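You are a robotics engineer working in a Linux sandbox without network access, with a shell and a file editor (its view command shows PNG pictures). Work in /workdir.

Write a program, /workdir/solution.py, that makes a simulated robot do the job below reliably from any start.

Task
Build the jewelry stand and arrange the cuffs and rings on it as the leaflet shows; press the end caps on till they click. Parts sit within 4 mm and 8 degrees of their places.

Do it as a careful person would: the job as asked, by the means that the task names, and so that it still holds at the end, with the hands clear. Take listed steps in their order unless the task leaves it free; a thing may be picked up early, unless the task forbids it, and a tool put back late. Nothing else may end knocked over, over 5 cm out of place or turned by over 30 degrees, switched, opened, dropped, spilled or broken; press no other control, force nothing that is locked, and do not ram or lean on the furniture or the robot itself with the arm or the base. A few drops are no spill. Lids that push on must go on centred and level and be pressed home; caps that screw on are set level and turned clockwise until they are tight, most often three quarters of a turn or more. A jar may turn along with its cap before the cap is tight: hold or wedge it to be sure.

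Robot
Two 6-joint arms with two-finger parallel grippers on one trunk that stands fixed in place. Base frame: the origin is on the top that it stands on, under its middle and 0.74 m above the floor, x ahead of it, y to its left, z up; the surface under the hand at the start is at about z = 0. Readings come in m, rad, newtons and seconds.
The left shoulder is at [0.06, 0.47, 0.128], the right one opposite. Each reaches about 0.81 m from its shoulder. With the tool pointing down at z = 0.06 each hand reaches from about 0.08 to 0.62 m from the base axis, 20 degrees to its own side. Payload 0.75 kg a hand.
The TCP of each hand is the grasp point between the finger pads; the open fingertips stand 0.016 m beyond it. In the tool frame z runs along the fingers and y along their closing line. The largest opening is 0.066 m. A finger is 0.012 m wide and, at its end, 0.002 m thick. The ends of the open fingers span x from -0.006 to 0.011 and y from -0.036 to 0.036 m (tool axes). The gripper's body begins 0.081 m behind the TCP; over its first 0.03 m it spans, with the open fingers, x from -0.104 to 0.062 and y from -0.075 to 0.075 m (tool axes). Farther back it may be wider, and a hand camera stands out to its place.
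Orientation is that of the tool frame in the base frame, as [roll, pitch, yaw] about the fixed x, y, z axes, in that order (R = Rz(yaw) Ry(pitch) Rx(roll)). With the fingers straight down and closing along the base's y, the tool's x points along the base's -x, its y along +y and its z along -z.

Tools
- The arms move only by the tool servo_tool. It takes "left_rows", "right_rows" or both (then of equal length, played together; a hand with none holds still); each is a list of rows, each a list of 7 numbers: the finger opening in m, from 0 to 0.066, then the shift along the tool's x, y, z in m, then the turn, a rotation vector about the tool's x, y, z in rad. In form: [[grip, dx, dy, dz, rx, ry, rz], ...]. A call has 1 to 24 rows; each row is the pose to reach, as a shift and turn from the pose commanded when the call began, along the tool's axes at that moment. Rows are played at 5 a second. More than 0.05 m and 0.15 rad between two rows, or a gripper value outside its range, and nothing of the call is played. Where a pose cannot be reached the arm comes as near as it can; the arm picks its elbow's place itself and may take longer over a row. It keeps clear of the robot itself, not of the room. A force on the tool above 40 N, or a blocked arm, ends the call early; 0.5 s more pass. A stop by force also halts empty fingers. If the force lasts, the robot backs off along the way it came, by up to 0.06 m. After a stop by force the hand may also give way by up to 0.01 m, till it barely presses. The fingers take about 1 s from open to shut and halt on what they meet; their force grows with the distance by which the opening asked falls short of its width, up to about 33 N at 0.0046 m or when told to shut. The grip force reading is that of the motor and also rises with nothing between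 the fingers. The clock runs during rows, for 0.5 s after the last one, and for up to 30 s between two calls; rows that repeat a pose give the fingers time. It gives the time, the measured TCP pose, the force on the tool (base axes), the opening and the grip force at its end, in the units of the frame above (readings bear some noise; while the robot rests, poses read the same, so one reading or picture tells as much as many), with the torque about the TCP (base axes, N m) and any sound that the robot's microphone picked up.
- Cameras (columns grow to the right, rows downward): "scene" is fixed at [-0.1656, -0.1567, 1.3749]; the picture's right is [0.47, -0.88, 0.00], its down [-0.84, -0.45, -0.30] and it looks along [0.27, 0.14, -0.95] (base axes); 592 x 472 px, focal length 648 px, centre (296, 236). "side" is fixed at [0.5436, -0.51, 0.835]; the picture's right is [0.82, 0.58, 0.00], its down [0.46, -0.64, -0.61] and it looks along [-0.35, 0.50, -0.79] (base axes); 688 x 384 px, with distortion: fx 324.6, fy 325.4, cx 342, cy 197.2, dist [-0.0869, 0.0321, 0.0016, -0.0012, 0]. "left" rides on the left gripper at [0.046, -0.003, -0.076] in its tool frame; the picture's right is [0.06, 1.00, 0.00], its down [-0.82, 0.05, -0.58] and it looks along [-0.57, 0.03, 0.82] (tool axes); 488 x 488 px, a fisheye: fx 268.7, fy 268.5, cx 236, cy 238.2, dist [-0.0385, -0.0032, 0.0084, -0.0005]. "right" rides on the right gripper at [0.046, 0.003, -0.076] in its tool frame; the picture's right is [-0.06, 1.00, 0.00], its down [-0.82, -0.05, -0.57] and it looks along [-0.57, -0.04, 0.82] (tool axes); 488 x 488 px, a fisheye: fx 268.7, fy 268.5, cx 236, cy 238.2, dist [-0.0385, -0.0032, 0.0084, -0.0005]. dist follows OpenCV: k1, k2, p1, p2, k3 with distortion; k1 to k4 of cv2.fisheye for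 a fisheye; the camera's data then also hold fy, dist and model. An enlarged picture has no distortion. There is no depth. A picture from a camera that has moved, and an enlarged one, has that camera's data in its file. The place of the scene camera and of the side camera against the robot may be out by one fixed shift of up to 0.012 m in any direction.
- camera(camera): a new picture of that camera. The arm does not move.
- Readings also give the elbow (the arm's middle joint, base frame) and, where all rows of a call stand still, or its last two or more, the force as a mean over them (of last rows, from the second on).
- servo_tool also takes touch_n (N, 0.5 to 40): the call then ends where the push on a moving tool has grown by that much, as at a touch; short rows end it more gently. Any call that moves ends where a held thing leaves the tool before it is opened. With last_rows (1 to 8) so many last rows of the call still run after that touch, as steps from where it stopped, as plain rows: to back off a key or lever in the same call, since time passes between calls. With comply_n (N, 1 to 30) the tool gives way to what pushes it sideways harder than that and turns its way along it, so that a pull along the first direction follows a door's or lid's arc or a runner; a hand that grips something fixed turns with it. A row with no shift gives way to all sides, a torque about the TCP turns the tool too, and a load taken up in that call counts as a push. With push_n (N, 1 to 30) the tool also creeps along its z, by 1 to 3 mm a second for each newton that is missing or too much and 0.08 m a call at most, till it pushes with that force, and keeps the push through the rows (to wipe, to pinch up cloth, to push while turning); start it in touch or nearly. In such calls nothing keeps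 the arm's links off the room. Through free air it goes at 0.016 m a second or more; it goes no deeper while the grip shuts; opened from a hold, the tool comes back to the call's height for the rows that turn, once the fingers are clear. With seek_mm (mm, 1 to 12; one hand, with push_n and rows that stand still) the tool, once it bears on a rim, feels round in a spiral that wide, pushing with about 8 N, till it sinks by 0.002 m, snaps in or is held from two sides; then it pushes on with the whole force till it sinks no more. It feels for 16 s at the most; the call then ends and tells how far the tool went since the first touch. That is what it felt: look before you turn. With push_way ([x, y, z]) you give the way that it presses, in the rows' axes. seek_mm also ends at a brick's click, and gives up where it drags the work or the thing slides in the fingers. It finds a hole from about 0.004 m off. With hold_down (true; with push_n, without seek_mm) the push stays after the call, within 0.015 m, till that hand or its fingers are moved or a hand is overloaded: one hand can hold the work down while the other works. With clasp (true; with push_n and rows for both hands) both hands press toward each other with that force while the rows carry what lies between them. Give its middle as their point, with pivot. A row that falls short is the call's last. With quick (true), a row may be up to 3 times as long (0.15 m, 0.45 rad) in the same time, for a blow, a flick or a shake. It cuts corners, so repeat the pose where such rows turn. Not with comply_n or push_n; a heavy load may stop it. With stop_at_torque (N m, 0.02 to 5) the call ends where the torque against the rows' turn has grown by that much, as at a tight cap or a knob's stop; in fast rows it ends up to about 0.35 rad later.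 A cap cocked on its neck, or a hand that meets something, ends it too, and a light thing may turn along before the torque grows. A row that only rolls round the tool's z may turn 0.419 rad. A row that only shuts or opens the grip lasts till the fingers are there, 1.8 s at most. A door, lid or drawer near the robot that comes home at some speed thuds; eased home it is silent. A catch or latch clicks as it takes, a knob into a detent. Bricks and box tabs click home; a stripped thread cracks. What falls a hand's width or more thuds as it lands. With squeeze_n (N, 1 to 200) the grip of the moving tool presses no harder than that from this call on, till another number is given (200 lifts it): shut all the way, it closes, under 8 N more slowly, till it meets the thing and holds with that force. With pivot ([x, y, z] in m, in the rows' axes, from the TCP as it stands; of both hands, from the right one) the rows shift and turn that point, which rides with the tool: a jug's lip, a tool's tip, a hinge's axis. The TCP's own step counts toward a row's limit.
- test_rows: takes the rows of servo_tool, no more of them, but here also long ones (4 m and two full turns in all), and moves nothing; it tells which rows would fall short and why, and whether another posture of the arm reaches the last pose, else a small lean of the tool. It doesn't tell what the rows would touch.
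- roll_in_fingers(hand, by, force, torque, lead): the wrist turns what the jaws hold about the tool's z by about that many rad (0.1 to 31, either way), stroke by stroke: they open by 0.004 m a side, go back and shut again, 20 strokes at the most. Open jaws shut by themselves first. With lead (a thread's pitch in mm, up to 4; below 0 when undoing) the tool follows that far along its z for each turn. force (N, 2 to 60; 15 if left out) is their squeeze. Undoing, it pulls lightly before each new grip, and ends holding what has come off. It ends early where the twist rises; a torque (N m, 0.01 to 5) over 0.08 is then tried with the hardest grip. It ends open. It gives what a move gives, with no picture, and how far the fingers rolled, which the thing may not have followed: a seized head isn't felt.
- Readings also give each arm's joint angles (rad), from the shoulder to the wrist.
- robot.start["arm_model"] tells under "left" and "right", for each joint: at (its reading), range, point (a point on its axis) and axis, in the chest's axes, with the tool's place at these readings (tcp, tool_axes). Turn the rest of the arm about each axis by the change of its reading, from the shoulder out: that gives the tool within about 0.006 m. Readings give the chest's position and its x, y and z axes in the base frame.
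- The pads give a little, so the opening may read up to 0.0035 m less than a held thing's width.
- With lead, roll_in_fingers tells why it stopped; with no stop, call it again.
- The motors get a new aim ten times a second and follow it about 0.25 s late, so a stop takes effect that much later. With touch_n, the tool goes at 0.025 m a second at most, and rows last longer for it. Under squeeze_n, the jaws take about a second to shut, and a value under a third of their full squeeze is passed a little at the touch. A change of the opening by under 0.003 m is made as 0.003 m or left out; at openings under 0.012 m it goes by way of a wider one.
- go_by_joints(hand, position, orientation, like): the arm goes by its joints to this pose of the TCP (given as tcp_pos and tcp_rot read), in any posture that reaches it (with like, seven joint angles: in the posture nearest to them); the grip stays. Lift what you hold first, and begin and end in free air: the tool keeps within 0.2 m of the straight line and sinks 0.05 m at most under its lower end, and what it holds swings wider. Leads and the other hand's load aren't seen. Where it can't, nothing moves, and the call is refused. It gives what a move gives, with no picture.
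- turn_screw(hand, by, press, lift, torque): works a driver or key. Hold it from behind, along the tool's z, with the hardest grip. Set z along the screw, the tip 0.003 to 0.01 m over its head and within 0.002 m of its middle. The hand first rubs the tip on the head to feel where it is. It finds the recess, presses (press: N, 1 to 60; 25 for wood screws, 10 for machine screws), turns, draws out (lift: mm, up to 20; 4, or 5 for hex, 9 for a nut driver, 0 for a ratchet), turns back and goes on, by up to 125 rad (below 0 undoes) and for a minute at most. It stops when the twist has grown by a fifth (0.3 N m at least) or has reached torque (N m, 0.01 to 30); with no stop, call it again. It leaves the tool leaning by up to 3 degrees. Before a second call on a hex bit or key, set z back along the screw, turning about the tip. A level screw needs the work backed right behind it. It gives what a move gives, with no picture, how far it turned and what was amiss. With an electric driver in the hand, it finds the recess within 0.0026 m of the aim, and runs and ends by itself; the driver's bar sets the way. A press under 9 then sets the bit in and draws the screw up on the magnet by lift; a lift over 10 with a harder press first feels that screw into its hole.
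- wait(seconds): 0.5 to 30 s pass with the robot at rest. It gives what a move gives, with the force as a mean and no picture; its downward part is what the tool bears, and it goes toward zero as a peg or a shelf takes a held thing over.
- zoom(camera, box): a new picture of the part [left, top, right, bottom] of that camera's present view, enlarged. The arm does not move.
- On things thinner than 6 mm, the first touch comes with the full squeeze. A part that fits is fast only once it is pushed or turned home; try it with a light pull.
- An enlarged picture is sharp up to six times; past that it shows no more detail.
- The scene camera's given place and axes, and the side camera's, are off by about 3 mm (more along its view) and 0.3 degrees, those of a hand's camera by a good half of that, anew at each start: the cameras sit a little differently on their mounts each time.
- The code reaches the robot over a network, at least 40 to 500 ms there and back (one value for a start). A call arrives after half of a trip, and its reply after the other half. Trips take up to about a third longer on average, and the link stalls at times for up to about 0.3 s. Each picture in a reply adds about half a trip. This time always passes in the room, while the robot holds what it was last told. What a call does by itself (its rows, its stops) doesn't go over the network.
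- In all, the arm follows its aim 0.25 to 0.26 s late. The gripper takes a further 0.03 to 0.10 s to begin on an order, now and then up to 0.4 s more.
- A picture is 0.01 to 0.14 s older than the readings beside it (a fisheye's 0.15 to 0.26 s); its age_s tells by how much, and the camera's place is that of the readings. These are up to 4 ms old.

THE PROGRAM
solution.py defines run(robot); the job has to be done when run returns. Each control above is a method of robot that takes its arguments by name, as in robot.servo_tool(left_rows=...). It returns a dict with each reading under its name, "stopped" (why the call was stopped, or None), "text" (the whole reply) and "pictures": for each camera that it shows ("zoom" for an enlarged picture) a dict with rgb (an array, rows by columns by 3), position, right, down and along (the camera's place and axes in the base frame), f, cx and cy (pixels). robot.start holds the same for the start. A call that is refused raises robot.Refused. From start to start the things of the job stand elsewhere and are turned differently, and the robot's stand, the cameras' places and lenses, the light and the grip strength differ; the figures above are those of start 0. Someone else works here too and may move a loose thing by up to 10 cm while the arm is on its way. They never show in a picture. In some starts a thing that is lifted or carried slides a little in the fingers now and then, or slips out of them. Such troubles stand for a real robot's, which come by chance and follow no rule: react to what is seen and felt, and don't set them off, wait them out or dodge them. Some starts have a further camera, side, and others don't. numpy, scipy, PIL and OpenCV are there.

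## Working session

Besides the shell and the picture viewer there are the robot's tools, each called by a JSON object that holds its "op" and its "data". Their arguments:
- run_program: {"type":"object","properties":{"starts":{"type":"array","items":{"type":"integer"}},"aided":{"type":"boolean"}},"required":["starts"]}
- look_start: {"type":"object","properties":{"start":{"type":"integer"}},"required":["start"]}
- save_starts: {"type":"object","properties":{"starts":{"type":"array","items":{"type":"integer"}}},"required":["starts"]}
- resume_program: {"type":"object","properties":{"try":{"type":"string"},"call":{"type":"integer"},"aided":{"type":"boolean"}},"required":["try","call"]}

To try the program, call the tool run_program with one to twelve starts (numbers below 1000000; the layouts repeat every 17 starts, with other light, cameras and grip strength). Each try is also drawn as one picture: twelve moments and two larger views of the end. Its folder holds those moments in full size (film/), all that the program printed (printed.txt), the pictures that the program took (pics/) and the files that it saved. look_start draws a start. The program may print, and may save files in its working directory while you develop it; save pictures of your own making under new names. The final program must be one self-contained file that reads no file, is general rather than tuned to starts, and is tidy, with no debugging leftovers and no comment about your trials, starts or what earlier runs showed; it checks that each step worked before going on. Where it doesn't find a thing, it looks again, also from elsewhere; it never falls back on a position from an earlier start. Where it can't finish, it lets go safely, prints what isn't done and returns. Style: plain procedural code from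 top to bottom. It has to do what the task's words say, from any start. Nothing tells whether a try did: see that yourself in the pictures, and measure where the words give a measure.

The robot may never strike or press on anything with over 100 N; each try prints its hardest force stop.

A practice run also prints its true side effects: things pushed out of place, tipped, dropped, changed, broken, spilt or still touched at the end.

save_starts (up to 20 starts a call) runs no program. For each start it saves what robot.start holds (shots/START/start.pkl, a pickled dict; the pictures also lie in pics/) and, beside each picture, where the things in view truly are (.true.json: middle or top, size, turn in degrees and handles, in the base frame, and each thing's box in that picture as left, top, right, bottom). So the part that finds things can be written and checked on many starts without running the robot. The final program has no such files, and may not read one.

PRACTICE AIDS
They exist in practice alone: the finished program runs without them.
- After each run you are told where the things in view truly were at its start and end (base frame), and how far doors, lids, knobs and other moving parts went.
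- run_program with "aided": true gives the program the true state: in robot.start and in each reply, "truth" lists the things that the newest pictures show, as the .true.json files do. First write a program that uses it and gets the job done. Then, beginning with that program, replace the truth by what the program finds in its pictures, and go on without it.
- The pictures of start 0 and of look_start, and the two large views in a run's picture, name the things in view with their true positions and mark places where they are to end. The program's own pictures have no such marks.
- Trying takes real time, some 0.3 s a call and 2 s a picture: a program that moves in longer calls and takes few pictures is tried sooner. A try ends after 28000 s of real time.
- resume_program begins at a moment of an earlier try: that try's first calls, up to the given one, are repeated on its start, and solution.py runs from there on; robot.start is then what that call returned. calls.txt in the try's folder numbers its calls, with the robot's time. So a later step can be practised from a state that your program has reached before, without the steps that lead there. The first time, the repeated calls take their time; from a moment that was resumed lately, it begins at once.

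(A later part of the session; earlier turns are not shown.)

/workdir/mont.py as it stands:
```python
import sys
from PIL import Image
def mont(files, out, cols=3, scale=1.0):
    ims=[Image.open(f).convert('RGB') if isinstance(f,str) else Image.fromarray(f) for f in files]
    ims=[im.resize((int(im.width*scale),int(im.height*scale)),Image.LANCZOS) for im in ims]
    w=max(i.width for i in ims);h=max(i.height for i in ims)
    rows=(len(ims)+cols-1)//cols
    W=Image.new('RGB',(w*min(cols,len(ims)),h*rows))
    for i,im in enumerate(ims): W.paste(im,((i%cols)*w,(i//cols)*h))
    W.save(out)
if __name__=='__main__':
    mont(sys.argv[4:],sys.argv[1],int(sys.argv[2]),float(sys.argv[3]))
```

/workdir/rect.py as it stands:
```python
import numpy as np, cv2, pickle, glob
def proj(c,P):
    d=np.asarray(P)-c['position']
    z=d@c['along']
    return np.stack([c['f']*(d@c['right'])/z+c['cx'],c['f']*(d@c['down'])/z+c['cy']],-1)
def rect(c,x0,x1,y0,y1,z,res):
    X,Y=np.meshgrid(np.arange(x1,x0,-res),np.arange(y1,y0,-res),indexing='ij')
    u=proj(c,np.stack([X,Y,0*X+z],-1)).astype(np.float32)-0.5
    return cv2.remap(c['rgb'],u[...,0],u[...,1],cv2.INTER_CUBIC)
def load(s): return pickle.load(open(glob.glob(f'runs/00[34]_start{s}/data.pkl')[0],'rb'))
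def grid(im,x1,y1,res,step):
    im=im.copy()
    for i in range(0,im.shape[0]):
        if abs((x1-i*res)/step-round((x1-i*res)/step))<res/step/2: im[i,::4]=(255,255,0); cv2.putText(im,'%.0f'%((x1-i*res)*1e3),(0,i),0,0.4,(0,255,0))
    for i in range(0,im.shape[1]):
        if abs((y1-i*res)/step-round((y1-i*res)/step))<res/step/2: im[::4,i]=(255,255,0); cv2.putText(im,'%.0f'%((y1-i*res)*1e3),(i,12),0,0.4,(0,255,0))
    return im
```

View /workdir/v/m.png

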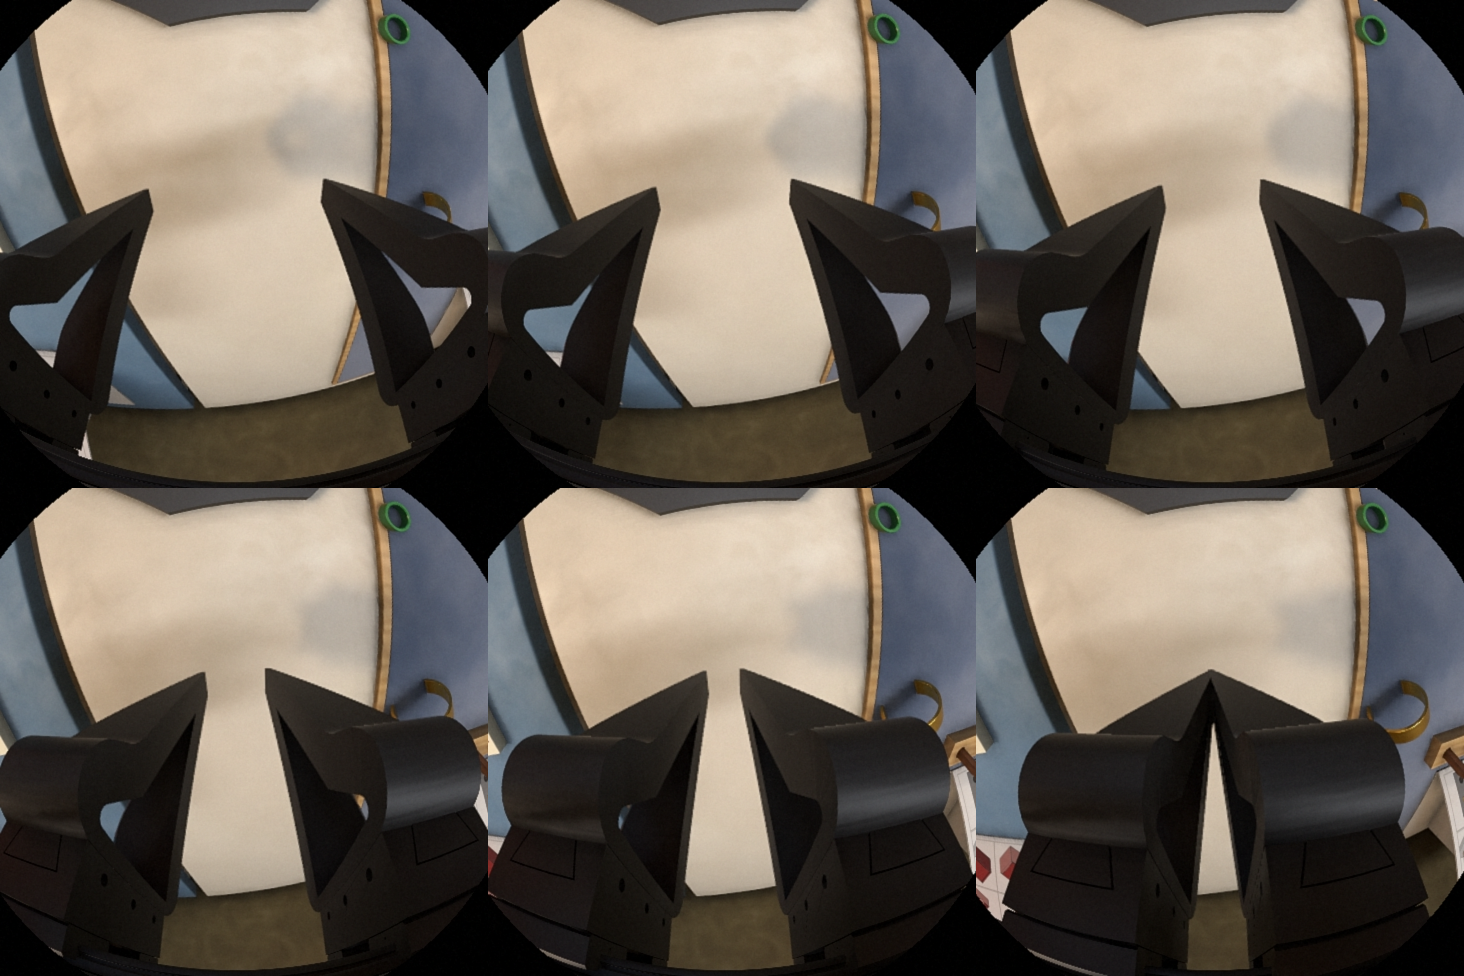

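```bash
cd /workdir && python3 -c "
import pickle,numpy as np,glob,json
from rect import load
from mont import mont
d=load(3)
mont([d['leaf']['rgb']],'v/leaf.png',1,2.0)
for s in range(17):
    T=json.load(open(glob.glob(f'shots/{s}/pics/*scene*.true.json')[0]))['things']
    d=load(s)
    print(s,' '.join('%s(%d,%d,%d|%d%s)'%(''.join(w[:2] for w in t['name'].split()),*[round(c*1000) for c in t['centre']],t['yaw'],',t%d'%t['tilt'] if t['tilt'] else '') for t in d['truth'] if 'cone' not in t['name']), [t['centre'] for t in d['truth'] if 'cone' in t['name']][0])
"
```

```text
0 waup(299,368,64|59) waup(433,373,64|38) veba(360,305,25|-90) gocu(356,-174,33|-170) sicu(269,55,33|-164) blcu(315,-197,33|0) tecu(170,-197,28|108,t13) gori(335,-289,14|-168) reri(446,-309,14|-136) siri(152,10,5|13) grri(173,-250,5|-41) pieadi(251,257,22|-106) brenca(163,239,12|133,t12) brenca(216,347,16|165) [0.45, -0.12, 0.047]
1 waup(349,213,64|-122) waup(280,272,27|10,t90) veba(346,354,25|159,t23) gocu(318,-344,33|30) sicu(177,-214,33|162) blcu(135,-65,28|-109,t13) tecu(134,-3,28|106,t13) gori(20,-205,5|-98) reri(248,-162,14|28) siri(82,99,5|54) grri(170,-368,14|-62) pieadi(103,-154,13|128) brenca(146,262,16|21) brenca(174,333,16|68) [0.4, -0.17, 0.047]
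2 waup(275,137,64|-175) waup(130,296,18|81,t90) veba(385,366,25|155,t11) gocu(309,-203,33|-24) sicu(156,40,24|-154) blcu(461,-285,33|-171) tecu(204,-237,33|-178) gori(175,-395,5|69) reri(99,-194,5|-3) siri(172,-72,5|14) grri(417,-222,14|-85) pieadi(254,-81,22|86) brenca(375,160,16|3) brenca(254,335,16|-17) [0.45, -0.17, 0.047]
3 waup(442,389,64|-38) waup(112,279,8|19,t90) veba(360,305,25|-90) gocu(221,-3,33|-130) sicu(415,-216,33|-2) blcu(277,-117,33|-26) tecu(290,-263,33|-90) gori(287,-344,5|177) reri(292,-191,14|134) siri(188,-138,14|138) grri(211,-296,14|-177) pieadi(174,170,19|153,t17) brenca(209,67,16|47) brenca(235,323,16|81) [0.45, -0.12, 0.047]
4 waup(352,314,64|-180) waup(139,313,64|119) veba(233,357,25|97) gocu(159,-194,33|13) sicu(163,-91,33|-54) blcu(383,-373,33|117) tecu(110,24,24|-22) gori(350,-165,14|-117) reri(121,-278,5|72) siri(200,-375,14|150) grri(399,-278,14|88) pieadi(173,112,22|119) brenca(95,-49,7|58) brenca(162,229,16|143) [0.4, -0.17, 0.047]
5 waup(122,46,8|-13,t90) waup(293,215,64|-56) veba(252,278,25|-7) gocu(227,37,33|-9) sicu(222,-339,28|-131,t13) blcu(459,-228,33|118) tecu(338,-309,33|-66) gori(189,-259,14|12) reri(300,-192,14|62) siri(134,5,5|-175) grri(395,-158,14|162) pieadi(201,-182,22|24) brenca(214,-41,16|-69) brenca(199,367,16|51) [0.45, -0.12, 0.047]
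6 waup(427,283,64|-153) waup(327,177,64|-33) veba(249,298,25|-175) gocu(149,-94,24|-1) sicu(235,-365,33|-17) blcu(166,-328,24|-174) tecu(165,-197,24|-176) gori(213,33,14|100) reri(365,-304,14|108) siri(330,-405,14|-25) grri(347,-212,14|-59) pieadi(191,126,22|96) brenca(270,122,16|104) brenca(195,190,16|116) [0.45, -0.22, 0.047]
7 waup(276,365,64|10) waup(303,233,64|35) veba(192,306,25|2) gocu(407,-285,33|-151) sicu(239,-118,33|10) blcu(314,-257,33|-144) tecu(213,70,33|-171) gori(328,-343,5|117) reri(172,-126,5|-9) siri(473,-288,14|60) grri(229,-337,10|149,t34) pieadi(216,-43,22|28) brenca(163,178,12|61,t12) brenca(238,367,16|10) [0.45, -0.12, 0.047]
8 waup(105,146,8|10,t90) waup(243,83,64|108) veba(360,205,25|-90) gocu(469,-393,33|-165) sicu(308,-357,33|171) blcu(288,-432,28|64,t13) tecu(223,-246,33|144) gori(288,-196,14|69) reri(212,-359,14|45) siri(232,-105,14|-31) grri(245,-179,14|-47) pieadi(179,-41,21|-168,t21) brenca(311,119,16|152) brenca(211,270,16|101) [0.45, -0.22, 0.047]
9 waup(399,326,64|176) waup(454,390,64|113) veba(360,305,25|-90) gocu(230,-127,33|-169) sicu(159,25,8|-53,t90) blcu(329,-306,33|-164) tecu(469,-293,33|63) gori(220,45,14|111) reri(226,-319,14|-104) siri(86,7,5|105) grri(465,-82,14|118) pieadi(200,161,22|127) brenca(305,239,16|-54) brenca(226,367,16|112) [0.45, -0.12, 0.047]
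10 waup(305,368,64|8) waup(253,68,64|-11) veba(171,249,23|-122,t5) gocu(411,-394,28|-169,t13) sicu(282,-247,33|172) blcu(297,-353,33|95) tecu(202,-49,33|-134) gori(455,-298,14|-44) reri(221,-240,14|-70) siri(335,-194,14|-68) grri(196,19,14|24) pieadi(179,-144,21|-74,t22) brenca(161,82,7|-152) brenca(397,370,16|171) [0.45, -0.17, 0.047]
11 waup(369,489,13|90,t94) waup(275,266,64|-174) veba(281,394,25|-97,t34) gocu(415,-342,28|-150,t13) sicu(198,-87,33|149) blcu(380,-105,33|-136) tecu(349,-216,33|7) gori(426,-279,14|60) reri(173,-239,11|94,t90) siri(252,-3,14|142) grri(224,-182,14|115) pieadi(210,111,22|42) brenca(174,230,13|-140,t17) brenca(221,323,16|-113) [0.45, -0.12, 0.047]
12 waup(374,235,30|179,t87) waup(261,330,17|0,t90) veba(317,369,25|-2,t20) gocu(306,-288,33|-148) sicu(392,-273,33|168) blcu(147,-208,24|150) tecu(286,-379,28|45,t13) gori(236,-245,14|41) reri(193,-160,14|-109) siri(468,-342,14|-92) grri(146,-118,5|76) pieadi(241,-49,22|-26) brenca(235,193,16|-16) brenca(201,289,16|-131) [0.45, -0.17, 0.047]
13 waup(204,262,64|-75) waup(284,398,64|87) veba(360,305,25|-90) gocu(385,-151,33|-73) sicu(235,187,33|36) blcu(273,-83,33|-179) tecu(192,-152,28|-94,t13) gori(187,-280,14|42) reri(301,-320,14|-32) siri(434,-316,14|121) grri(474,-211,14|-97) pieadi(174,57,19|-152,t17) brenca(163,189,12|-81,t13) brenca(228,404,16|-54) [0.45, -0.12, 0.047]
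14 waup(188,187,64|0) waup(232,361,64|-106) veba(360,255,25|-90) gocu(414,-371,28|-159,t13) sicu(157,-206,24|95) blcu(213,-357,33|-71) tecu(278,-251,33|89) gori(221,113,14|22) reri(385,-237,14|-177) siri(177,-115,10|72,t31) grri(292,-217,14|-101) pieadi(196,-35,22|102) brenca(188,288,16|-67) brenca(404,359,16|-168) [0.45, -0.17, 0.047]
15 waup(398,313,64|170) waup(333,300,64|166) veba(59,139,16|97,t82) gocu(210,-256,33|-120) sicu(267,-318,28|173,t13) blcu(159,-21,24|86) tecu(394,-341,28|-40,t13) gori(460,-260,14|7) reri(331,-125,14|-167) siri(240,-122,14|-166) grri(447,-210,14|16) pieadi(246,13,22|93) brenca(243,-52,16|-71) brenca(257,380,16|168) [0.45, -0.12, 0.047]
16 waup(289,284,64|162) waup(439,141,35|-168,t90) veba(363,318,25|-93,t7) gocu(181,-166,28|120,t13) sicu(427,-340,33|54) blcu(220,-367,33|-162) tecu(287,-308,33|-2) gori(219,-304,14|162) reri(412,-287,14|87) siri(349,-436,10|67,t36) grri(283,-207,14|-73) pieadi(159,-285,13|-81) brenca(148,33,7|61) brenca(176,175,13|48,t17) [0.45, -0.22, 0.047]
```

View /workdir/v/leaf.png

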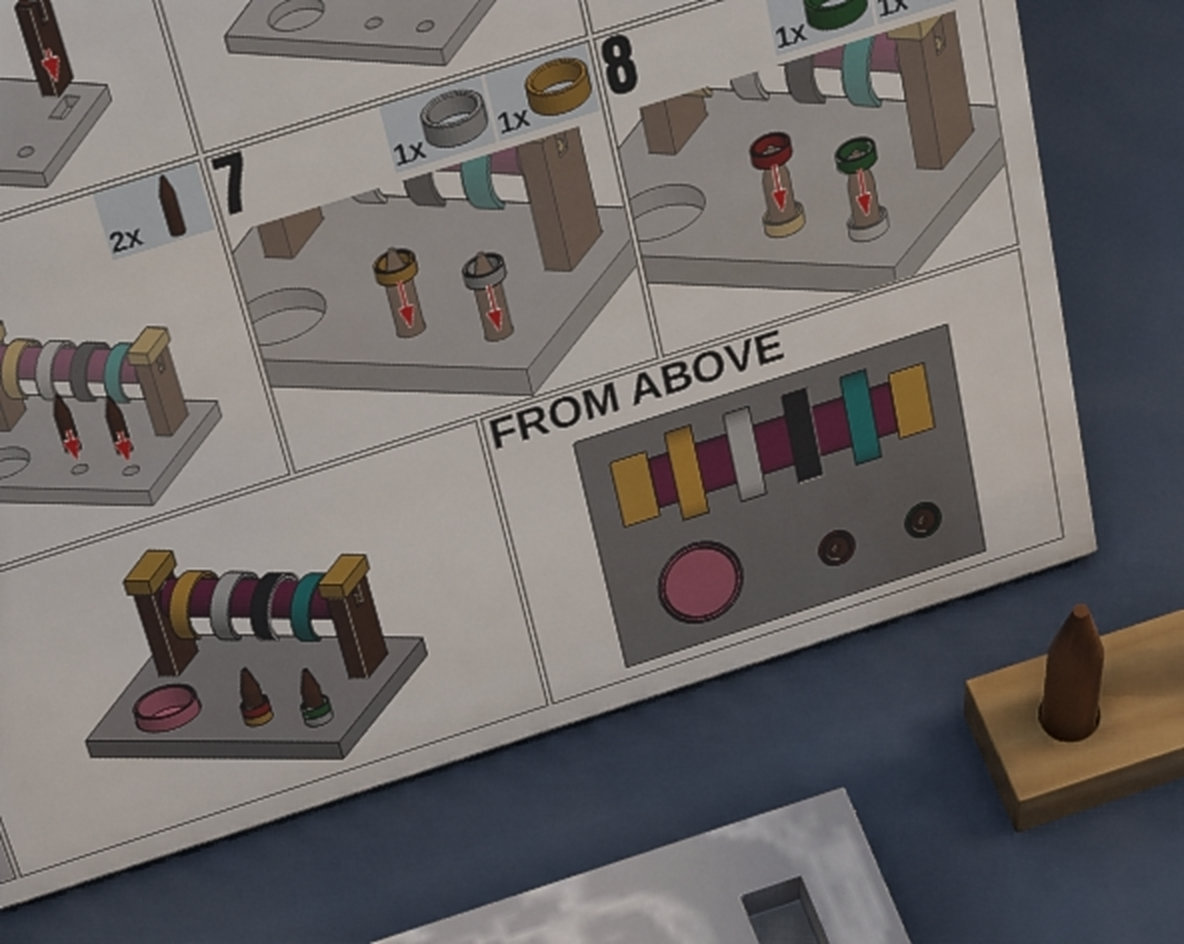

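```bash
cd /workdir && python3 -c "
import numpy as np,cv2,pickle
H=cv2.getPerspectiveTransform(np.float32([[574,441],[947,324],[985,550],[626,667]]),np.float32([[75,115],[75,-115],[-75,-115],[-75,115]]))
print(cv2.perspectiveTransform(np.float32([[[686,473],[744,454],[801,435],[860,417],[635,489],[912,400],[701,581],[836,547],[923,520]]]),H).round(1))
d=pickle.load(open('runs/006_start1/data.pkl','rb'))
print(d['start']['arm_model']['left'])
r=d['log'][0]['r']; print({k:v for k,v in r.items() if k not in('pictures',)})
print({k:v for k,v in d['log'][0]['pics'][0].items() if k!='rgb'})
"

```

```text
[[[ 34.3  55.1]
  [ 34.7  19.1]
  [ 35.3 -16.6]
  [ 34.8 -53.4]
  [ 34.4  86.5]
  [ 35.2 -86.3]
  [-35.8  59.8]
  [-41.9 -24.5]
  [-42.6 -80.1]]]
{'at': [0.95627, 0.62448, 0.0, 0.56915, 0.0007, 1.9703, 0.94946], 'range': [[-3.05433, 3.05433], [-1.81514, 1.22173], [0.0, 0.0], [0.03491, 3.10669], [-3.05433, 3.05433], [-1.8326, 2.19911], [-3.05433, 3.05433]], 'point': [[0.06, 0.47, -0.048], [0.06, 0.47, 0.0], [0.06, 0.47, 0.0], [0.189, 0.2872, 0.2086], [0.2962, 0.1353, 0.2822], [0.3498, 0.0593, 0.3191], [0.3484, 0.0612, 0.2143]], 'axis': [[0.0, 0.0, -1.0], [0.817, 0.5766, 0.0], [0.0, 0.0, 0.0], [0.817, 0.5766, 0.0], [-0.5361, 0.7596, -0.3683], [0.8172, 0.5764, -0.0007], [0.0135, -0.018, 0.9997]], 'slides': [False, False, False, False, False, False, False], 'tcp': [0.3472, 0.0629, 0.1194], 'tool_axes': [[-0.9999, 0.0061, 0.0128], [0.0063, 0.9998, 0.0179], [-0.0127, 0.018, -0.9998]]}
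{'stopped': None, 'text': "clock: 9.3\nleft_tcp_pos: [0.2816, 0.4693, 0.3267]\nleft_tcp_rot: [-3.142, -0.016, 3.141]\nleft_contact_force: [1.4, -0.4, 0.6]\nleft_mean force: [0.96, -0.52, 1.02]\nleft_wrist_torque: [0.03, 0.05, 0.07]\nleft_opening: 0.066\nleft_grip_force: 0.0\nleft_joint angles: [0.003, -0.389, 0.0, 1.627, 0.0, 1.92, 0.002]\nleft_elbow: [0.001, 0.4699, 0.4279]\nright_tcp_pos: [0.2489, -0.4985, 0.0977]\nright_tcp_rot: [3.142, -0.014, -3.138]\nright_contact_force: [2.3, 0.5, 0.5]\nright_mean force: [1.97, 0.14, 0.21]\nright_wrist_torque: [-0.01, 0.02, 0.0]\nright_opening: 0.066\nright_grip_force: 0.0\nright_joint angles: [-0.148, -0.454, 0.0, 2.459, -0.002, 1.15, -0.152]\nright_elbow: [-0.017, -0.4581, 0.4241]\nright joints allow a turn about the tool's z of: [3.142, -2.793]\nchest position: [-0.0002, -0.0, 0.128]\nchest axes: [[1.0, 0.0, 0.0], [0.0, 1.0, 0.0], [0.0, 0.0, 1.0]]", 'clock': 9.3, 'left_tcp_pos': [0.2816, 0.4693, 0.3267], 'left_tcp_rot': [-3.142, -0.016, 3.141], 'left_contact_force': [1.4, -0.4, 0.6], 'left_mean force': [0.96, -0.52, 1.02], 'left_wrist_torque': [0.03, 0.05, 0.07], 'left_opening': 0.066, 'left_grip_force': 0.0, 'left_joint angles': [0.003, -0.389, 0.0, 1.627, 0.0, 1.92, 0.002], 'left_elbow': [0.001, 0.4699, 0.4279], 'right_tcp_pos': [0.2489, -0.4985, 0.0977], 'right_tcp_rot': [3.142, -0.014, -3.138], 'right_contact_force': [2.3, 0.5, 0.5], 'right_mean force': [1.97, 0.14, 0.21], 'right_wrist_torque': [-0.01, 0.02, 0.0], 'right_opening': 0.066, 'right_grip_force': 0.0, 'right_joint angles': [-0.148, -0.454, 0.0, 2.459, -0.002, 1.15, -0.152], 'right_elbow': [-0.017, -0.4581, 0.4241], "right joints allow a turn about the tool's z of": [3.142, -2.793], 'chest position': [-0.0002, -0.0, 0.128], 'chest axes': [[1.0, 0.0, 0.0], [0.0, 1.0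, 0.0], [0.0, 0.0, 1.0]]}
{'position': array([ 0.2026, -0.4967,  0.1745]), 'right': array([ 5.670e-02,  9.984e-01, -7.000e-04]), 'down': array([ 0.8252, -0.0465,  0.5629]), 'along': array([ 0.562 , -0.0325, -0.8265]), 'f': 268.7, 'cx': 236.0, 'cy': 238.2, 'fy': 268.5, 'dist': array([-0.0385, -0.0032,  0.0084, -0.0005]), 'model': 'fisheye', 'age_s': 0.238}
```

```bash
mkdir -p /workdir/src && cd /workdir && cat > src/k.py <<'EOF'
import numpy as np, pickle, time
from scipy.spatial.transform import Rotation
SHOULDER={'left':np.array([0.06,0.47,0.128]),'right':np.array([0.06,-0.47,0.128])}
UPPER=np.array([0.05955,0,0.3]); FORE=0.3; HAND=0.1997
def rot(axis,a):
    a=np.asarray(a,float); R=np.zeros(a.shape+(3,3)); i,j=(axis+1)%3,(axis+2)%3
    R[...,axis,axis]=1; R[...,i,i]=R[...,j,j]=np.cos(a); R[...,j,i]=np.sin(a); R[...,i,j]=-np.sin(a)
    return R
def pose(p=(0,0,0),R=np.eye(3)):
    p,R=np.asarray(p,float),np.asarray(R,float)
    T=np.zeros(np.broadcast_shapes(p.shape[:-1],R.shape[:-2])+(4,4)); T[...,:3,:3]=R; T[...,:3,3]=p; T[...,3,3]=1
    return T
inv=np.linalg.inv
def forward(h,q,full=False):
    q=np.asarray(q,float)
    R1=rot(2,q[...,0]); R2=R1@rot(1,q[...,1]); R3=R2@rot(1,q[...,2]); R4=R3@rot(2,q[...,3]); R5=R4@rot(1,q[...,4]); R6=R5@rot(2,q[...,5])
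    elbow=SHOULDER[h]+R2@UPPER; wrist=elbow+FORE*R3[...,2]; T=pose(wrist+HAND*R6[...,2],R6)
    if not full: return T
    ax=np.array([R1[:,2],R1[:,1],R1[:,1],R3[:,2],R4[:,1],R6[:,2]]); pt=np.array([SHOULDER[h],SHOULDER[h],elbow,wrist,wrist,wrist])
    return T,np.vstack([np.cross(ax,T[:3,3]-pt).T,ax.T]),elbow,wrist
def inverse(h,T):
    w=T[...,:3,3]-HAND*T[...,:3,2]-SHOULDER[h]; r=np.hypot(w[...,0],w[...,1]); d=np.hypot(r,w[...,2])
    L=np.linalg.norm(UPPER); off=np.arctan2(UPPER[0],UPPER[2])
    with np.errstate(invalid='ignore'):
        bend=np.arccos((d*d-L*L-FORE**2)/(2*L*FORE))
    q1=np.arctan2(w[...,1],w[...,0]); q2=np.arctan2(r,w[...,2])-np.arctan2(FORE*np.sin(bend),L+FORE*np.cos(bend))-off; q3=bend+off
    M=np.swapaxes(rot(2,q1)@rot(1,q2+q3),-1,-2)@T[...,:3,:3]
    return np.stack([q1,q2,q3,np.arctan2(M[...,1,2],M[...,0,2]),np.arccos(np.clip(M[...,2,2],-1,1)),np.arctan2(M[...,2,1],-M[...,2,0])],-1)
def reading(r,h): return pose(r[h+'_tcp_pos'],Rotation.from_euler('xyz',r[h+'_tcp_rot']).as_matrix())
def row(T0,T,g):
    D=inv(T0)@T
    return [float(g),*D[:3,3].tolist(),*Rotation.from_matrix(D[:3,:3]).as_rotvec().tolist()]
DOWN=np.diag([-1.,1,-1])
EOF
cat > src/e1.py <<'EOF'
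def proj(c,P):
    d=np.asarray(P)-c['position']; z=d@c['along']
    return np.stack([c['f']*(d@c['right'])/z+c['cx'],c['f']*(d@c['down'])/z+c['cy']],-1)
def run(robot):
    log=[]; pics=[]; cmd={}; rng=np.random.default_rng(1)
    c=robot.start['pictures']['scene']
    def zoom(P,half):
        u=proj(c,P); dist=(np.array(P)-c['position'])@c['along']
        hw=half*c['f']/dist; hh=hw*472/592
        u[0]=np.clip(u[0],hw+.01,592-hw-.01); u[1]=np.clip(u[1],hh+.01,472-hh-.01)
        return robot.zoom(camera='scene',box=[float(b) for b in [u[0]-hw,u[1]-hh,u[0]+hw,u[1]+hh]])['pictures']['zoom']
    def rec(h,tag,r):
        log.append((h,tag,cmd[h].copy(),{k:v for k,v in r.items() if k not in('text','pictures')})); return r
    def joints(h,T):
        r=robot.go_by_joints(hand=h,position=T[:3,3].tolist(),orientation=Rotation.from_matrix(T[:3,:3]).as_euler('xyz').tolist())
        cmd[h]=inverse(h,T); rec(h,'joints',r)
    def rows(h,Q,tag,g=0.066):
        for i in range(0,len(Q),20):
            T0=forward(h,cmd[h]); r=robot.servo_tool(**{h+'_rows':[row(T0,forward(h,q),g) for q in Q[i:i+20]]}); cmd[h]=np.array(Q[i:i+20][-1])
        return rec(h,tag,r)
    def go(h,q,tag,g=0.066):
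        n=int(np.ceil(np.abs(q-cmd[h]).sum()/0.07))+1
        return rows(h,np.linspace(cmd[h],q,n+1)[1:],tag,g)
    joints('left',pose([0.28,0.47,0.33],DOWN)); joints('right',pose([0.28,-0.47,0.33],DOWN))
    for h,s in (('right',-1),('left',1)):
        for p,R in (([0.3,0.35*s,0.2],DOWN),([0.4,0.03*s,0.22],DOWN@rot(0,0.0)),([0.38,-0.1*s,0.2],rot(0,-s*0.7)@DOWN@rot(2,1.57*0))):
            q=inverse(h,pose(p,R)); go(h,q,'go'); rec(h,'w',robot.wait(seconds=1))
            for sg in ([1,1,1,1,1,1],[1,-1,1,-1,1,-1]):
              sg=np.array(sg)
              for a in (0.03,-0.03):
                rows(h,[q+sg*a*0.5,q+sg*a],'step')
                for t in (0.5,0.5,2): rec(h,'w',robot.wait(seconds=t))
            for a in np.arange(-0.026,0.012,0.004):
                rows(h,[q+sg*a],'ramp')
        go(h,inverse(h,pose([0.28,0.47*s,0.33],DOWN)),'go')
    h='right'
    for a6 in (0,1.57,-1.57,3.0):
        q=np.array([1.0,-0.3,1.5,0,0.4,a6]); go(h,q,'go'); T=forward(h,q)
        for g in (0.066,0.0):
            rows(h,[q]*3,'g',g); r=robot.wait(seconds=1)
            pics.append((r,zoom(T[:3,3]-0.04*T[:3,2],0.09),zoom(T[:3,3]-0.16*T[:3,2],0.22)))
    pickle.dump(dict(log=log,pics=pics,start=robot.start),open('data.pkl','wb'))
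EOF
cat src/k.py src/e1.py > solution.py
cd src && python3 -c "
from k import *
d=pickle.load(open('../runs/006_start1/data.pkl','rb'))
for r in (d['start'],d['log'][0]['r']):
  for h in ('left','right'):
    print(inverse(h,reading(r,h)).round(4), r[h+'_joint angles'])
for h,s in (('right',-1),('left',1)):
  for p,R in (([0.3,0.35*s,0.2],DOWN),([0.4,0.03*s,0.22],DOWN@rot(0,0.0)),([0.38,-0.1*s,0.2],rot(0,-s*0.7)@DOWN)): print(inverse(h,pose(p,R)).round(2))
print(forward('right',[1.0,-0.3,1.5,0,0.4,0]).round(2))
"
```

```text
[-9.5640e-01  6.2060e-01  5.7610e-01  5.0000e-04  1.9662e+00 -9.5150e-01] [0.956, 0.625, 0.0, 0.569, 0.0, 1.97, 0.949]
[ 8.5640e-01 -3.1400e-02  1.3741e+00 -1.4000e-03  1.8171e+00  8.5240e-01] [0.855, -0.031, 0.0, 1.374, 0.0, 1.817, 0.852]
[-3.5000e-03 -3.8900e-01  1.6263e+00  4.0000e-04  1.9203e+00 -2.8000e-03] [0.003, -0.389, 0.0, 1.627, 0.0, 1.92, 0.002]
[-0.1471 -0.455   2.4602 -0.0027  1.1501 -0.1496] [-0.148, -0.454, 0.0, 2.459, -0.002, 1.15, -0.152]
[ 0.46 -0.29  1.97  0.    1.46  0.46]
[0.91  nan  nan  nan  nan  nan]
[0.94 0.75 0.66 0.42 1.16 0.89]
[-0.46 -0.29  1.97  0.    1.46 -0.46]
[-0.91   nan   nan   nan   nan   nan]
[-0.94  0.75  0.66 -0.42  1.16 -0.89]
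[[-0.02 -0.84  0.54  0.3 ]
 [-0.02  0.54  0.84 -0.09]
 [-1.    0.   -0.03  0.54]
 [ 0.    0.    0.    1.  ]]
```

```bash
cd /workdir && sed -i 's/\[0.4,0.03\*s,0.22\]/[0.38,0.06*s,0.2]/' src/e1.py && cat src/k.py src/e1.py > solution.py && cd src && python3 -c "
from k import *
print(inverse('left',pose([0.38,0.06,0.2],DOWN)))"
```

```text
[-0.90806682  0.64437443  0.69903792  0.          1.7981803  -0.90806682]
```

{"op": "run_program", "data": {"starts": [1,3,6]}}

```text
start 1: the program crashed; ended at 104 s after 68 calls; force stops 0; side effects: none; picture: runs/007_start1/film.png
truly, at the start (base frame, m): walnut upright middle [0.349, 0.213, 0.064], turned -122.0 degrees; walnut upright middle [0.28, 0.272, 0.027], turned 10.0 degrees; velvet bar middle [0.346, 0.354, 0.025], turned 159.0 degrees; gold cuff middle [0.318, -0.344, 0.033], turned 30.0 degrees; silver cuff middle [0.177, -0.214, 0.033], turned 162.0 degrees; black cuff middle [0.135, -0.065, 0.028], turned -109.0 degrees; teal cuff middle [0.134, -0.003, 0.028], turned 106.0 degrees; ring cone middle [0.4, -0.17, 0.047], turned -90.0 degrees; ring cone middle [0.4, -0.225, 0.047], turned -90.0 degrees; gold ring middle [0.02, -0.205, 0.005], turned -98.0 degrees; red ring middle [0.248, -0.162, 0.014], turned 28.0 degrees; silver ring middle [0.082, 0.099, 0.005], turned 54.0 degrees; green ring middle [0.17, -0.368, 0.014], turned -62.0 degrees; pink earring dish middle [0.103, -0.154, 0.013], turned 128.0 degrees; brass end cap middle [0.146, 0.262, 0.016], turned 21.0 degrees; brass end cap middle [0.174, 0.333, 0.016], turned 68.0 degrees
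truly, at the end (base frame, m): walnut upright middle [0.349, 0.213, 0.064], turned -122.0 degrees; walnut upright middle [0.28, 0.272, 0.027], turned 10.0 degrees; velvet bar middle [0.346, 0.354, 0.025], turned 159.0 degrees; gold cuff middle [0.318, -0.344, 0.033], turned 30.0 degrees; silver cuff middle [0.177, -0.214, 0.033], turned 162.0 degrees; black cuff middle [0.135, -0.065, 0.028], turned -109.0 degrees; teal cuff middle [0.134, -0.003, 0.028], turned 106.0 degrees; ring cone middle [0.4, -0.17, 0.047], turned -90.0 degrees; ring cone middle [0.4, -0.225, 0.047], turned -90.0 degrees; gold ring middle [0.02, -0.205, 0.005], turned -98.0 degrees; red ring middle [0.248, -0.162, 0.014], turned 28.0 degrees; silver ring middle [0.082, 0.099, 0.005], turned 54.0 degrees; green ring middle [0.17, -0.368, 0.014], turned -62.0 degrees; pink earring dish middle [0.103, -0.154, 0.013], turned 128.0 degrees; brass end cap middle [0.146, 0.262, 0.016], turned 21.0 degrees; brass end cap middle [0.174, 0.333, 0.016], turned 68.0 degrees
Traceback (most recent call last):
  File "solution.py", line 64, in run
    rows(h,[q+sg*a*0.5,q+sg*a],'step')
    ~~~~^^^^^^^^^^^^^^^^^^^^^^^^^^^^^^
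  File "solution.py", line 52, in rows
    T0=forward(h,cmd[h]); r=robot.servo_tool(**{h+'_rows':[row(T0,forward(h,q),g) for q in Q[i:i+20]]}); cmd[h]=np.array(Q[i:i+20][-1])
                            ~~~~~~~~~~~~~~~~^^^^^^^^^^^^^^^^^^^^^^^^^^^^^^^^^^^^^^^^^^^^^^^^^^^^^^^^^^^
Refused: row 1 steps farther than a row can; nothing moved

start 3: the program crashed; ended at 120 s after 68 calls; force stops 0; side effects: none; picture: runs/007_start3/film.png
truly, at the start (base frame, m): walnut upright middle [0.442, 0.389, 0.064], turned -38.0 degrees; walnut upright middle [0.112, 0.279, 0.008], turned 19.0 degrees; velvet bar middle [0.36, 0.305, 0.025], turned -90.0 degrees; gold cuff middle [0.221, -0.003, 0.033], turned -130.0 degrees; silver cuff middle [0.415, -0.216, 0.033], turned -2.0 degrees; black cuff middle [0.277, -0.117, 0.033], turned -26.0 degrees; teal cuff middle [0.29, -0.263, 0.033], turned -90.0 degrees; ring cone middle [0.45, -0.12, 0.047], turned -90.0 degrees; ring cone middle [0.45, -0.175, 0.047], turned -90.0 degrees; gold ring middle [0.287, -0.344, 0.005], turned 177.0 degrees; red ring middle [0.292, -0.191, 0.014], turned 134.0 degrees; silver ring middle [0.188, -0.138, 0.014], turned 138.0 degrees; green ring middle [0.211, -0.296, 0.014], turned -177.0 degrees; pink earring dish middle [0.174, 0.17, 0.019], turned 153.0 degrees; brass end cap middle [0.209, 0.067, 0.016], turned 47.0 degrees; brass end cap middle [0.235, 0.323, 0.016], turned 81.0 degrees
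truly, at the end (base frame, m): walnut upright middle [0.442, 0.389, 0.064], turned -38.0 degrees; walnut upright middle [0.112, 0.279, 0.008], turned 19.0 degrees; velvet bar middle [0.36, 0.305, 0.025], turned -90.0 degrees; gold cuff middle [0.221, -0.003, 0.033], turned -130.0 degrees; silver cuff middle [0.415, -0.216, 0.033], turned -2.0 degrees; black cuff middle [0.277, -0.117, 0.033], turned -26.0 degrees; teal cuff middle [0.29, -0.263, 0.033], turned -90.0 degrees; ring cone middle [0.45, -0.12, 0.047], turned -90.0 degrees; ring cone middle [0.45, -0.175, 0.047], turned -90.0 degrees; gold ring middle [0.287, -0.344, 0.005], turned 177.0 degrees; red ring middle [0.292, -0.191, 0.014], turned 134.0 degrees; silver ring middle [0.188, -0.138, 0.014], turned 138.0 degrees; green ring middle [0.211, -0.296, 0.014], turned -177.0 degrees; pink earring dish middle [0.174, 0.17, 0.019], turned 153.0 degrees; brass end cap middle [0.209, 0.067, 0.016], turned 47.0 degrees; brass end cap middle [0.235, 0.323, 0.016], turned 81.0 degrees
Traceback (most recent call last):
  File "solution.py", line 64, in run
    rows(h,[q+sg*a*0.5,q+sg*a],'step')
    ~~~~^^^^^^^^^^^^^^^^^^^^^^^^^^^^^^
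  File "solution.py", line 52, in rows
    T0=forward(h,cmd[h]); r=robot.servo_tool(**{h+'_rows':[row(T0,forward(h,q),g) for q in Q[i:i+20]]}); cmd[h]=np.array(Q[i:i+20][-1])
                            ~~~~~~~~~~~~~~~~^^^^^^^^^^^^^^^^^^^^^^^^^^^^^^^^^^^^^^^^^^^^^^^^^^^^^^^^^^^
Refused: row 1 steps farther than a row can; nothing moved

start 6: the program crashed; ended at 109 s after 68 calls; force stops 0; side effects: none; picture: runs/007_start6/film.png
truly, at the start (base frame, m): walnut upright middle [0.427, 0.283, 0.064], turned -153.0 degrees; walnut upright middle [0.327, 0.177, 0.064], turned -33.0 degrees; velvet bar middle [0.249, 0.298, 0.025], turned -175.0 degrees; gold cuff middle [0.149, -0.094, 0.024], turned -1.0 degrees; silver cuff middle [0.235, -0.365, 0.033], turned -17.0 degrees; black cuff middle [0.166, -0.328, 0.024], turned -174.0 degrees; teal cuff middle [0.165, -0.197, 0.024], turned -176.0 degrees; ring cone middle [0.45, -0.22, 0.047], turned -90.0 degrees; ring cone middle [0.45, -0.275, 0.047], turned -90.0 degrees; gold ring middle [0.213, 0.033, 0.014], turned 100.0 degrees; red ring middle [0.365, -0.304, 0.014], turned 108.0 degrees; silver ring middle [0.33, -0.405, 0.014], turned -25.0 degrees; green ring middle [0.347, -0.212, 0.014], turned -59.0 degrees; pink earring dish middle [0.191, 0.126, 0.022], turned 96.0 degrees; brass end cap middle [0.27, 0.122, 0.016], turned 104.0 degrees; brass end cap middle [0.195, 0.19, 0.016], turned 116.0 degrees
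truly, at the end (base frame, m): walnut upright middle [0.427, 0.283, 0.064], turned -153.0 degrees; walnut upright middle [0.327, 0.177, 0.064], turned -33.0 degrees; velvet bar middle [0.249, 0.298, 0.025], turned -175.0 degrees; gold cuff middle [0.149, -0.094, 0.024], turned -1.0 degrees; silver cuff middle [0.235, -0.365, 0.033], turned -17.0 degrees; black cuff middle [0.166, -0.328, 0.024], turned -174.0 degrees; teal cuff middle [0.165, -0.197, 0.024], turned -176.0 degrees; ring cone middle [0.45, -0.22, 0.047], turned -90.0 degrees; ring cone middle [0.45, -0.275, 0.047], turned -90.0 degrees; gold ring middle [0.213, 0.033, 0.014], turned 100.0 degrees; red ring middle [0.365, -0.304, 0.014], turned 108.0 degrees; silver ring middle [0.33, -0.405, 0.014], turned -25.0 degrees; green ring middle [0.347, -0.212, 0.014], turned -59.0 degrees; pink earring dish middle [0.191, 0.126, 0.022], turned 96.0 degrees; brass end cap middle [0.27, 0.122, 0.016], turned 104.0 degrees; brass end cap middle [0.195, 0.19, 0.016], turned 116.0 degrees
Traceback (most recent call last):
  File "solution.py", line 64, in run
    rows(h,[q+sg*a*0.5,q+sg*a],'step')
    ~~~~^^^^^^^^^^^^^^^^^^^^^^^^^^^^^^
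  File "solution.py", line 52, in rows
    T0=forward(h,cmd[h]); r=robot.servo_tool(**{h+'_rows':[row(T0,forward(h,q),g) for q in Q[i:i+20]]}); cmd[h]=np.array(Q[i:i+20][-1])
                            ~~~~~~~~~~~~~~~~^^^^^^^^^^^^^^^^^^^^^^^^^^^^^^^^^^^^^^^^^^^^^^^^^^^^^^^^^^^
Refused: row 1 steps farther than a row can; nothing moved
```

```bash
cd /workdir && python3 - <<'EOF'
s=open('src/e1.py').read()
s=s.replace("rows(h,[q+sg*a*0.5,q+sg*a],'step')","rows(h,np.linspace(cmd[h],q+sg*a,4)[1:],'step')")
s=s.replace("def run(robot):\n    log=[]; pics=[];","log=[];pics=[]\ndef run(robot):\n    try: main(robot)\n    finally: pickle.dump(dict(log=log,pics=pics,start=robot.start),open('data.pkl','wb'))\ndef main(robot):\n   ")
s=s.replace("    pickle.dump(dict(log=log,pics=pics,start=robot.start),open('data.pkl','wb'))\n","") if False else s
open('src/e1.py','w').write(s)
EOF
cat src/k.py src/e1.py > solution.py; python3 -c "import solution"
```

```text
(no output)
```

{"op": "run_program", "data": {"starts": [1,3]}}

```text
start 1: the program ran to its end; ended at 369 s after 228 calls; force stops 0; side effects: none; picture: runs/008_start1/film.png
truly, at the start (base frame, m): walnut upright middle [0.349, 0.213, 0.064], turned -122.0 degrees; walnut upright middle [0.28, 0.272, 0.027], turned 10.0 degrees; velvet bar middle [0.346, 0.354, 0.025], turned 159.0 degrees; gold cuff middle [0.318, -0.344, 0.033], turned 30.0 degrees; silver cuff middle [0.177, -0.214, 0.033], turned 162.0 degrees; black cuff middle [0.135, -0.065, 0.028], turned -109.0 degrees; teal cuff middle [0.134, -0.003, 0.028], turned 106.0 degrees; ring cone middle [0.4, -0.17, 0.047], turned -90.0 degrees; ring cone middle [0.4, -0.225, 0.047], turned -90.0 degrees; gold ring middle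 [0.02, -0.205, 0.005], turned -98.0 degrees; red ring middle [0.248, -0.162, 0.014], turned 28.0 degrees; silver ring middle [0.082, 0.099, 0.005], turned 54.0 degrees; green ring middle [0.17, -0.368, 0.014], turned -62.0 degrees; pink earring dish middle [0.103, -0.154, 0.013], turned 128.0 degrees; brass end cap middle [0.146, 0.262, 0.016], turned 21.0 degrees; brass end cap middle [0.174, 0.333, 0.016], turned 68.0 degrees
truly, at the end (base frame, m): walnut upright middle [0.349, 0.213, 0.064], turned -122.0 degrees; walnut upright middle [0.28, 0.272, 0.027], turned 10.0 degrees; velvet bar middle [0.346, 0.354, 0.025], turned 159.0 degrees; gold cuff middle [0.318, -0.344, 0.033], turned 30.0 degrees; silver cuff middle [0.177, -0.214, 0.033], turned 162.0 degrees; black cuff middle [0.135, -0.065, 0.028], turned -109.0 degrees; teal cuff middle [0.134, -0.003, 0.028], turned 106.0 degrees; ring cone middle [0.4, -0.17, 0.047], turned -90.0 degrees; ring cone middle [0.4, -0.225, 0.047], turned -90.0 degrees; gold ring middle [0.02, -0.205, 0.005], turned -98.0 degrees; red ring middle [0.248, -0.162, 0.014], turned 28.0 degrees; silver ring middle [0.082, 0.099, 0.005], turned 54.0 degrees; green ring middle [0.17, -0.368, 0.014], turned -62.0 degrees; pink earring dish middle [0.103, -0.154, 0.013], turned 128.0 degrees; brass end cap middle [0.146, 0.262, 0.016], turned 21.0 degrees; brass end cap middle [0.174, 0.333, 0.016], turned 68.0 degrees

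start 3: the program ran to its end; ended at 427 s after 228 calls; force stops 0; side effects: none; picture: runs/008_start3/film.png
truly, at the start (base frame, m): walnut upright middle [0.442, 0.389, 0.064], turned -38.0 degrees; walnut upright middle [0.112, 0.279, 0.008], turned 19.0 degrees; velvet bar middle [0.36, 0.305, 0.025], turned -90.0 degrees; gold cuff middle [0.221, -0.003, 0.033], turned -130.0 degrees; silver cuff middle [0.415, -0.216, 0.033], turned -2.0 degrees; black cuff middle [0.277, -0.117, 0.033], turned -26.0 degrees; teal cuff middle [0.29, -0.263, 0.033], turned -90.0 degrees; ring cone middle [0.45, -0.12, 0.047], turned -90.0 degrees; ring cone middle [0.45, -0.175, 0.047], turned -90.0 degrees; gold ring middle [0.287, -0.344, 0.005], turned 177.0 degrees; red ring middle [0.292, -0.191, 0.014], turned 134.0 degrees; silver ring middle [0.188, -0.138, 0.014], turned 138.0 degrees; green ring middle [0.211, -0.296, 0.014], turned -177.0 degrees; pink earring dish middle [0.174, 0.17, 0.019], turned 153.0 degrees; brass end cap middle [0.209, 0.067, 0.016], turned 47.0 degrees; brass end cap middle [0.235, 0.323, 0.016], turned 81.0 degrees
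truly, at the end (base frame, m): walnut upright middle [0.442, 0.389, 0.064], turned -38.0 degrees; walnut upright middle [0.112, 0.279, 0.008], turned 19.0 degrees; velvet bar middle [0.36, 0.305, 0.025], turned -90.0 degrees; gold cuff middle [0.221, -0.003, 0.033], turned -130.0 degrees; silver cuff middle [0.415, -0.216, 0.033], turned -2.0 degrees; black cuff middle [0.277, -0.117, 0.033], turned -26.0 degrees; teal cuff middle [0.29, -0.263, 0.033], turned -90.0 degrees; ring cone middle [0.45, -0.12, 0.047], turned -90.0 degrees; ring cone middle [0.45, -0.175, 0.047], turned -90.0 degrees; gold ring middle [0.287, -0.344, 0.005], turned 177.0 degrees; red ring middle [0.292, -0.191, 0.014], turned 134.0 degrees; silver ring middle [0.188, -0.138, 0.014], turned 138.0 degrees; green ring middle [0.211, -0.296, 0.014], turned -177.0 degrees; pink earring dish middle [0.174, 0.17, 0.019], turned 153.0 degrees; brass end cap middle [0.209, 0.067, 0.016], turned 47.0 degrees; brass end cap middle [0.235, 0.323, 0.016], turned 81.0 degrees
```

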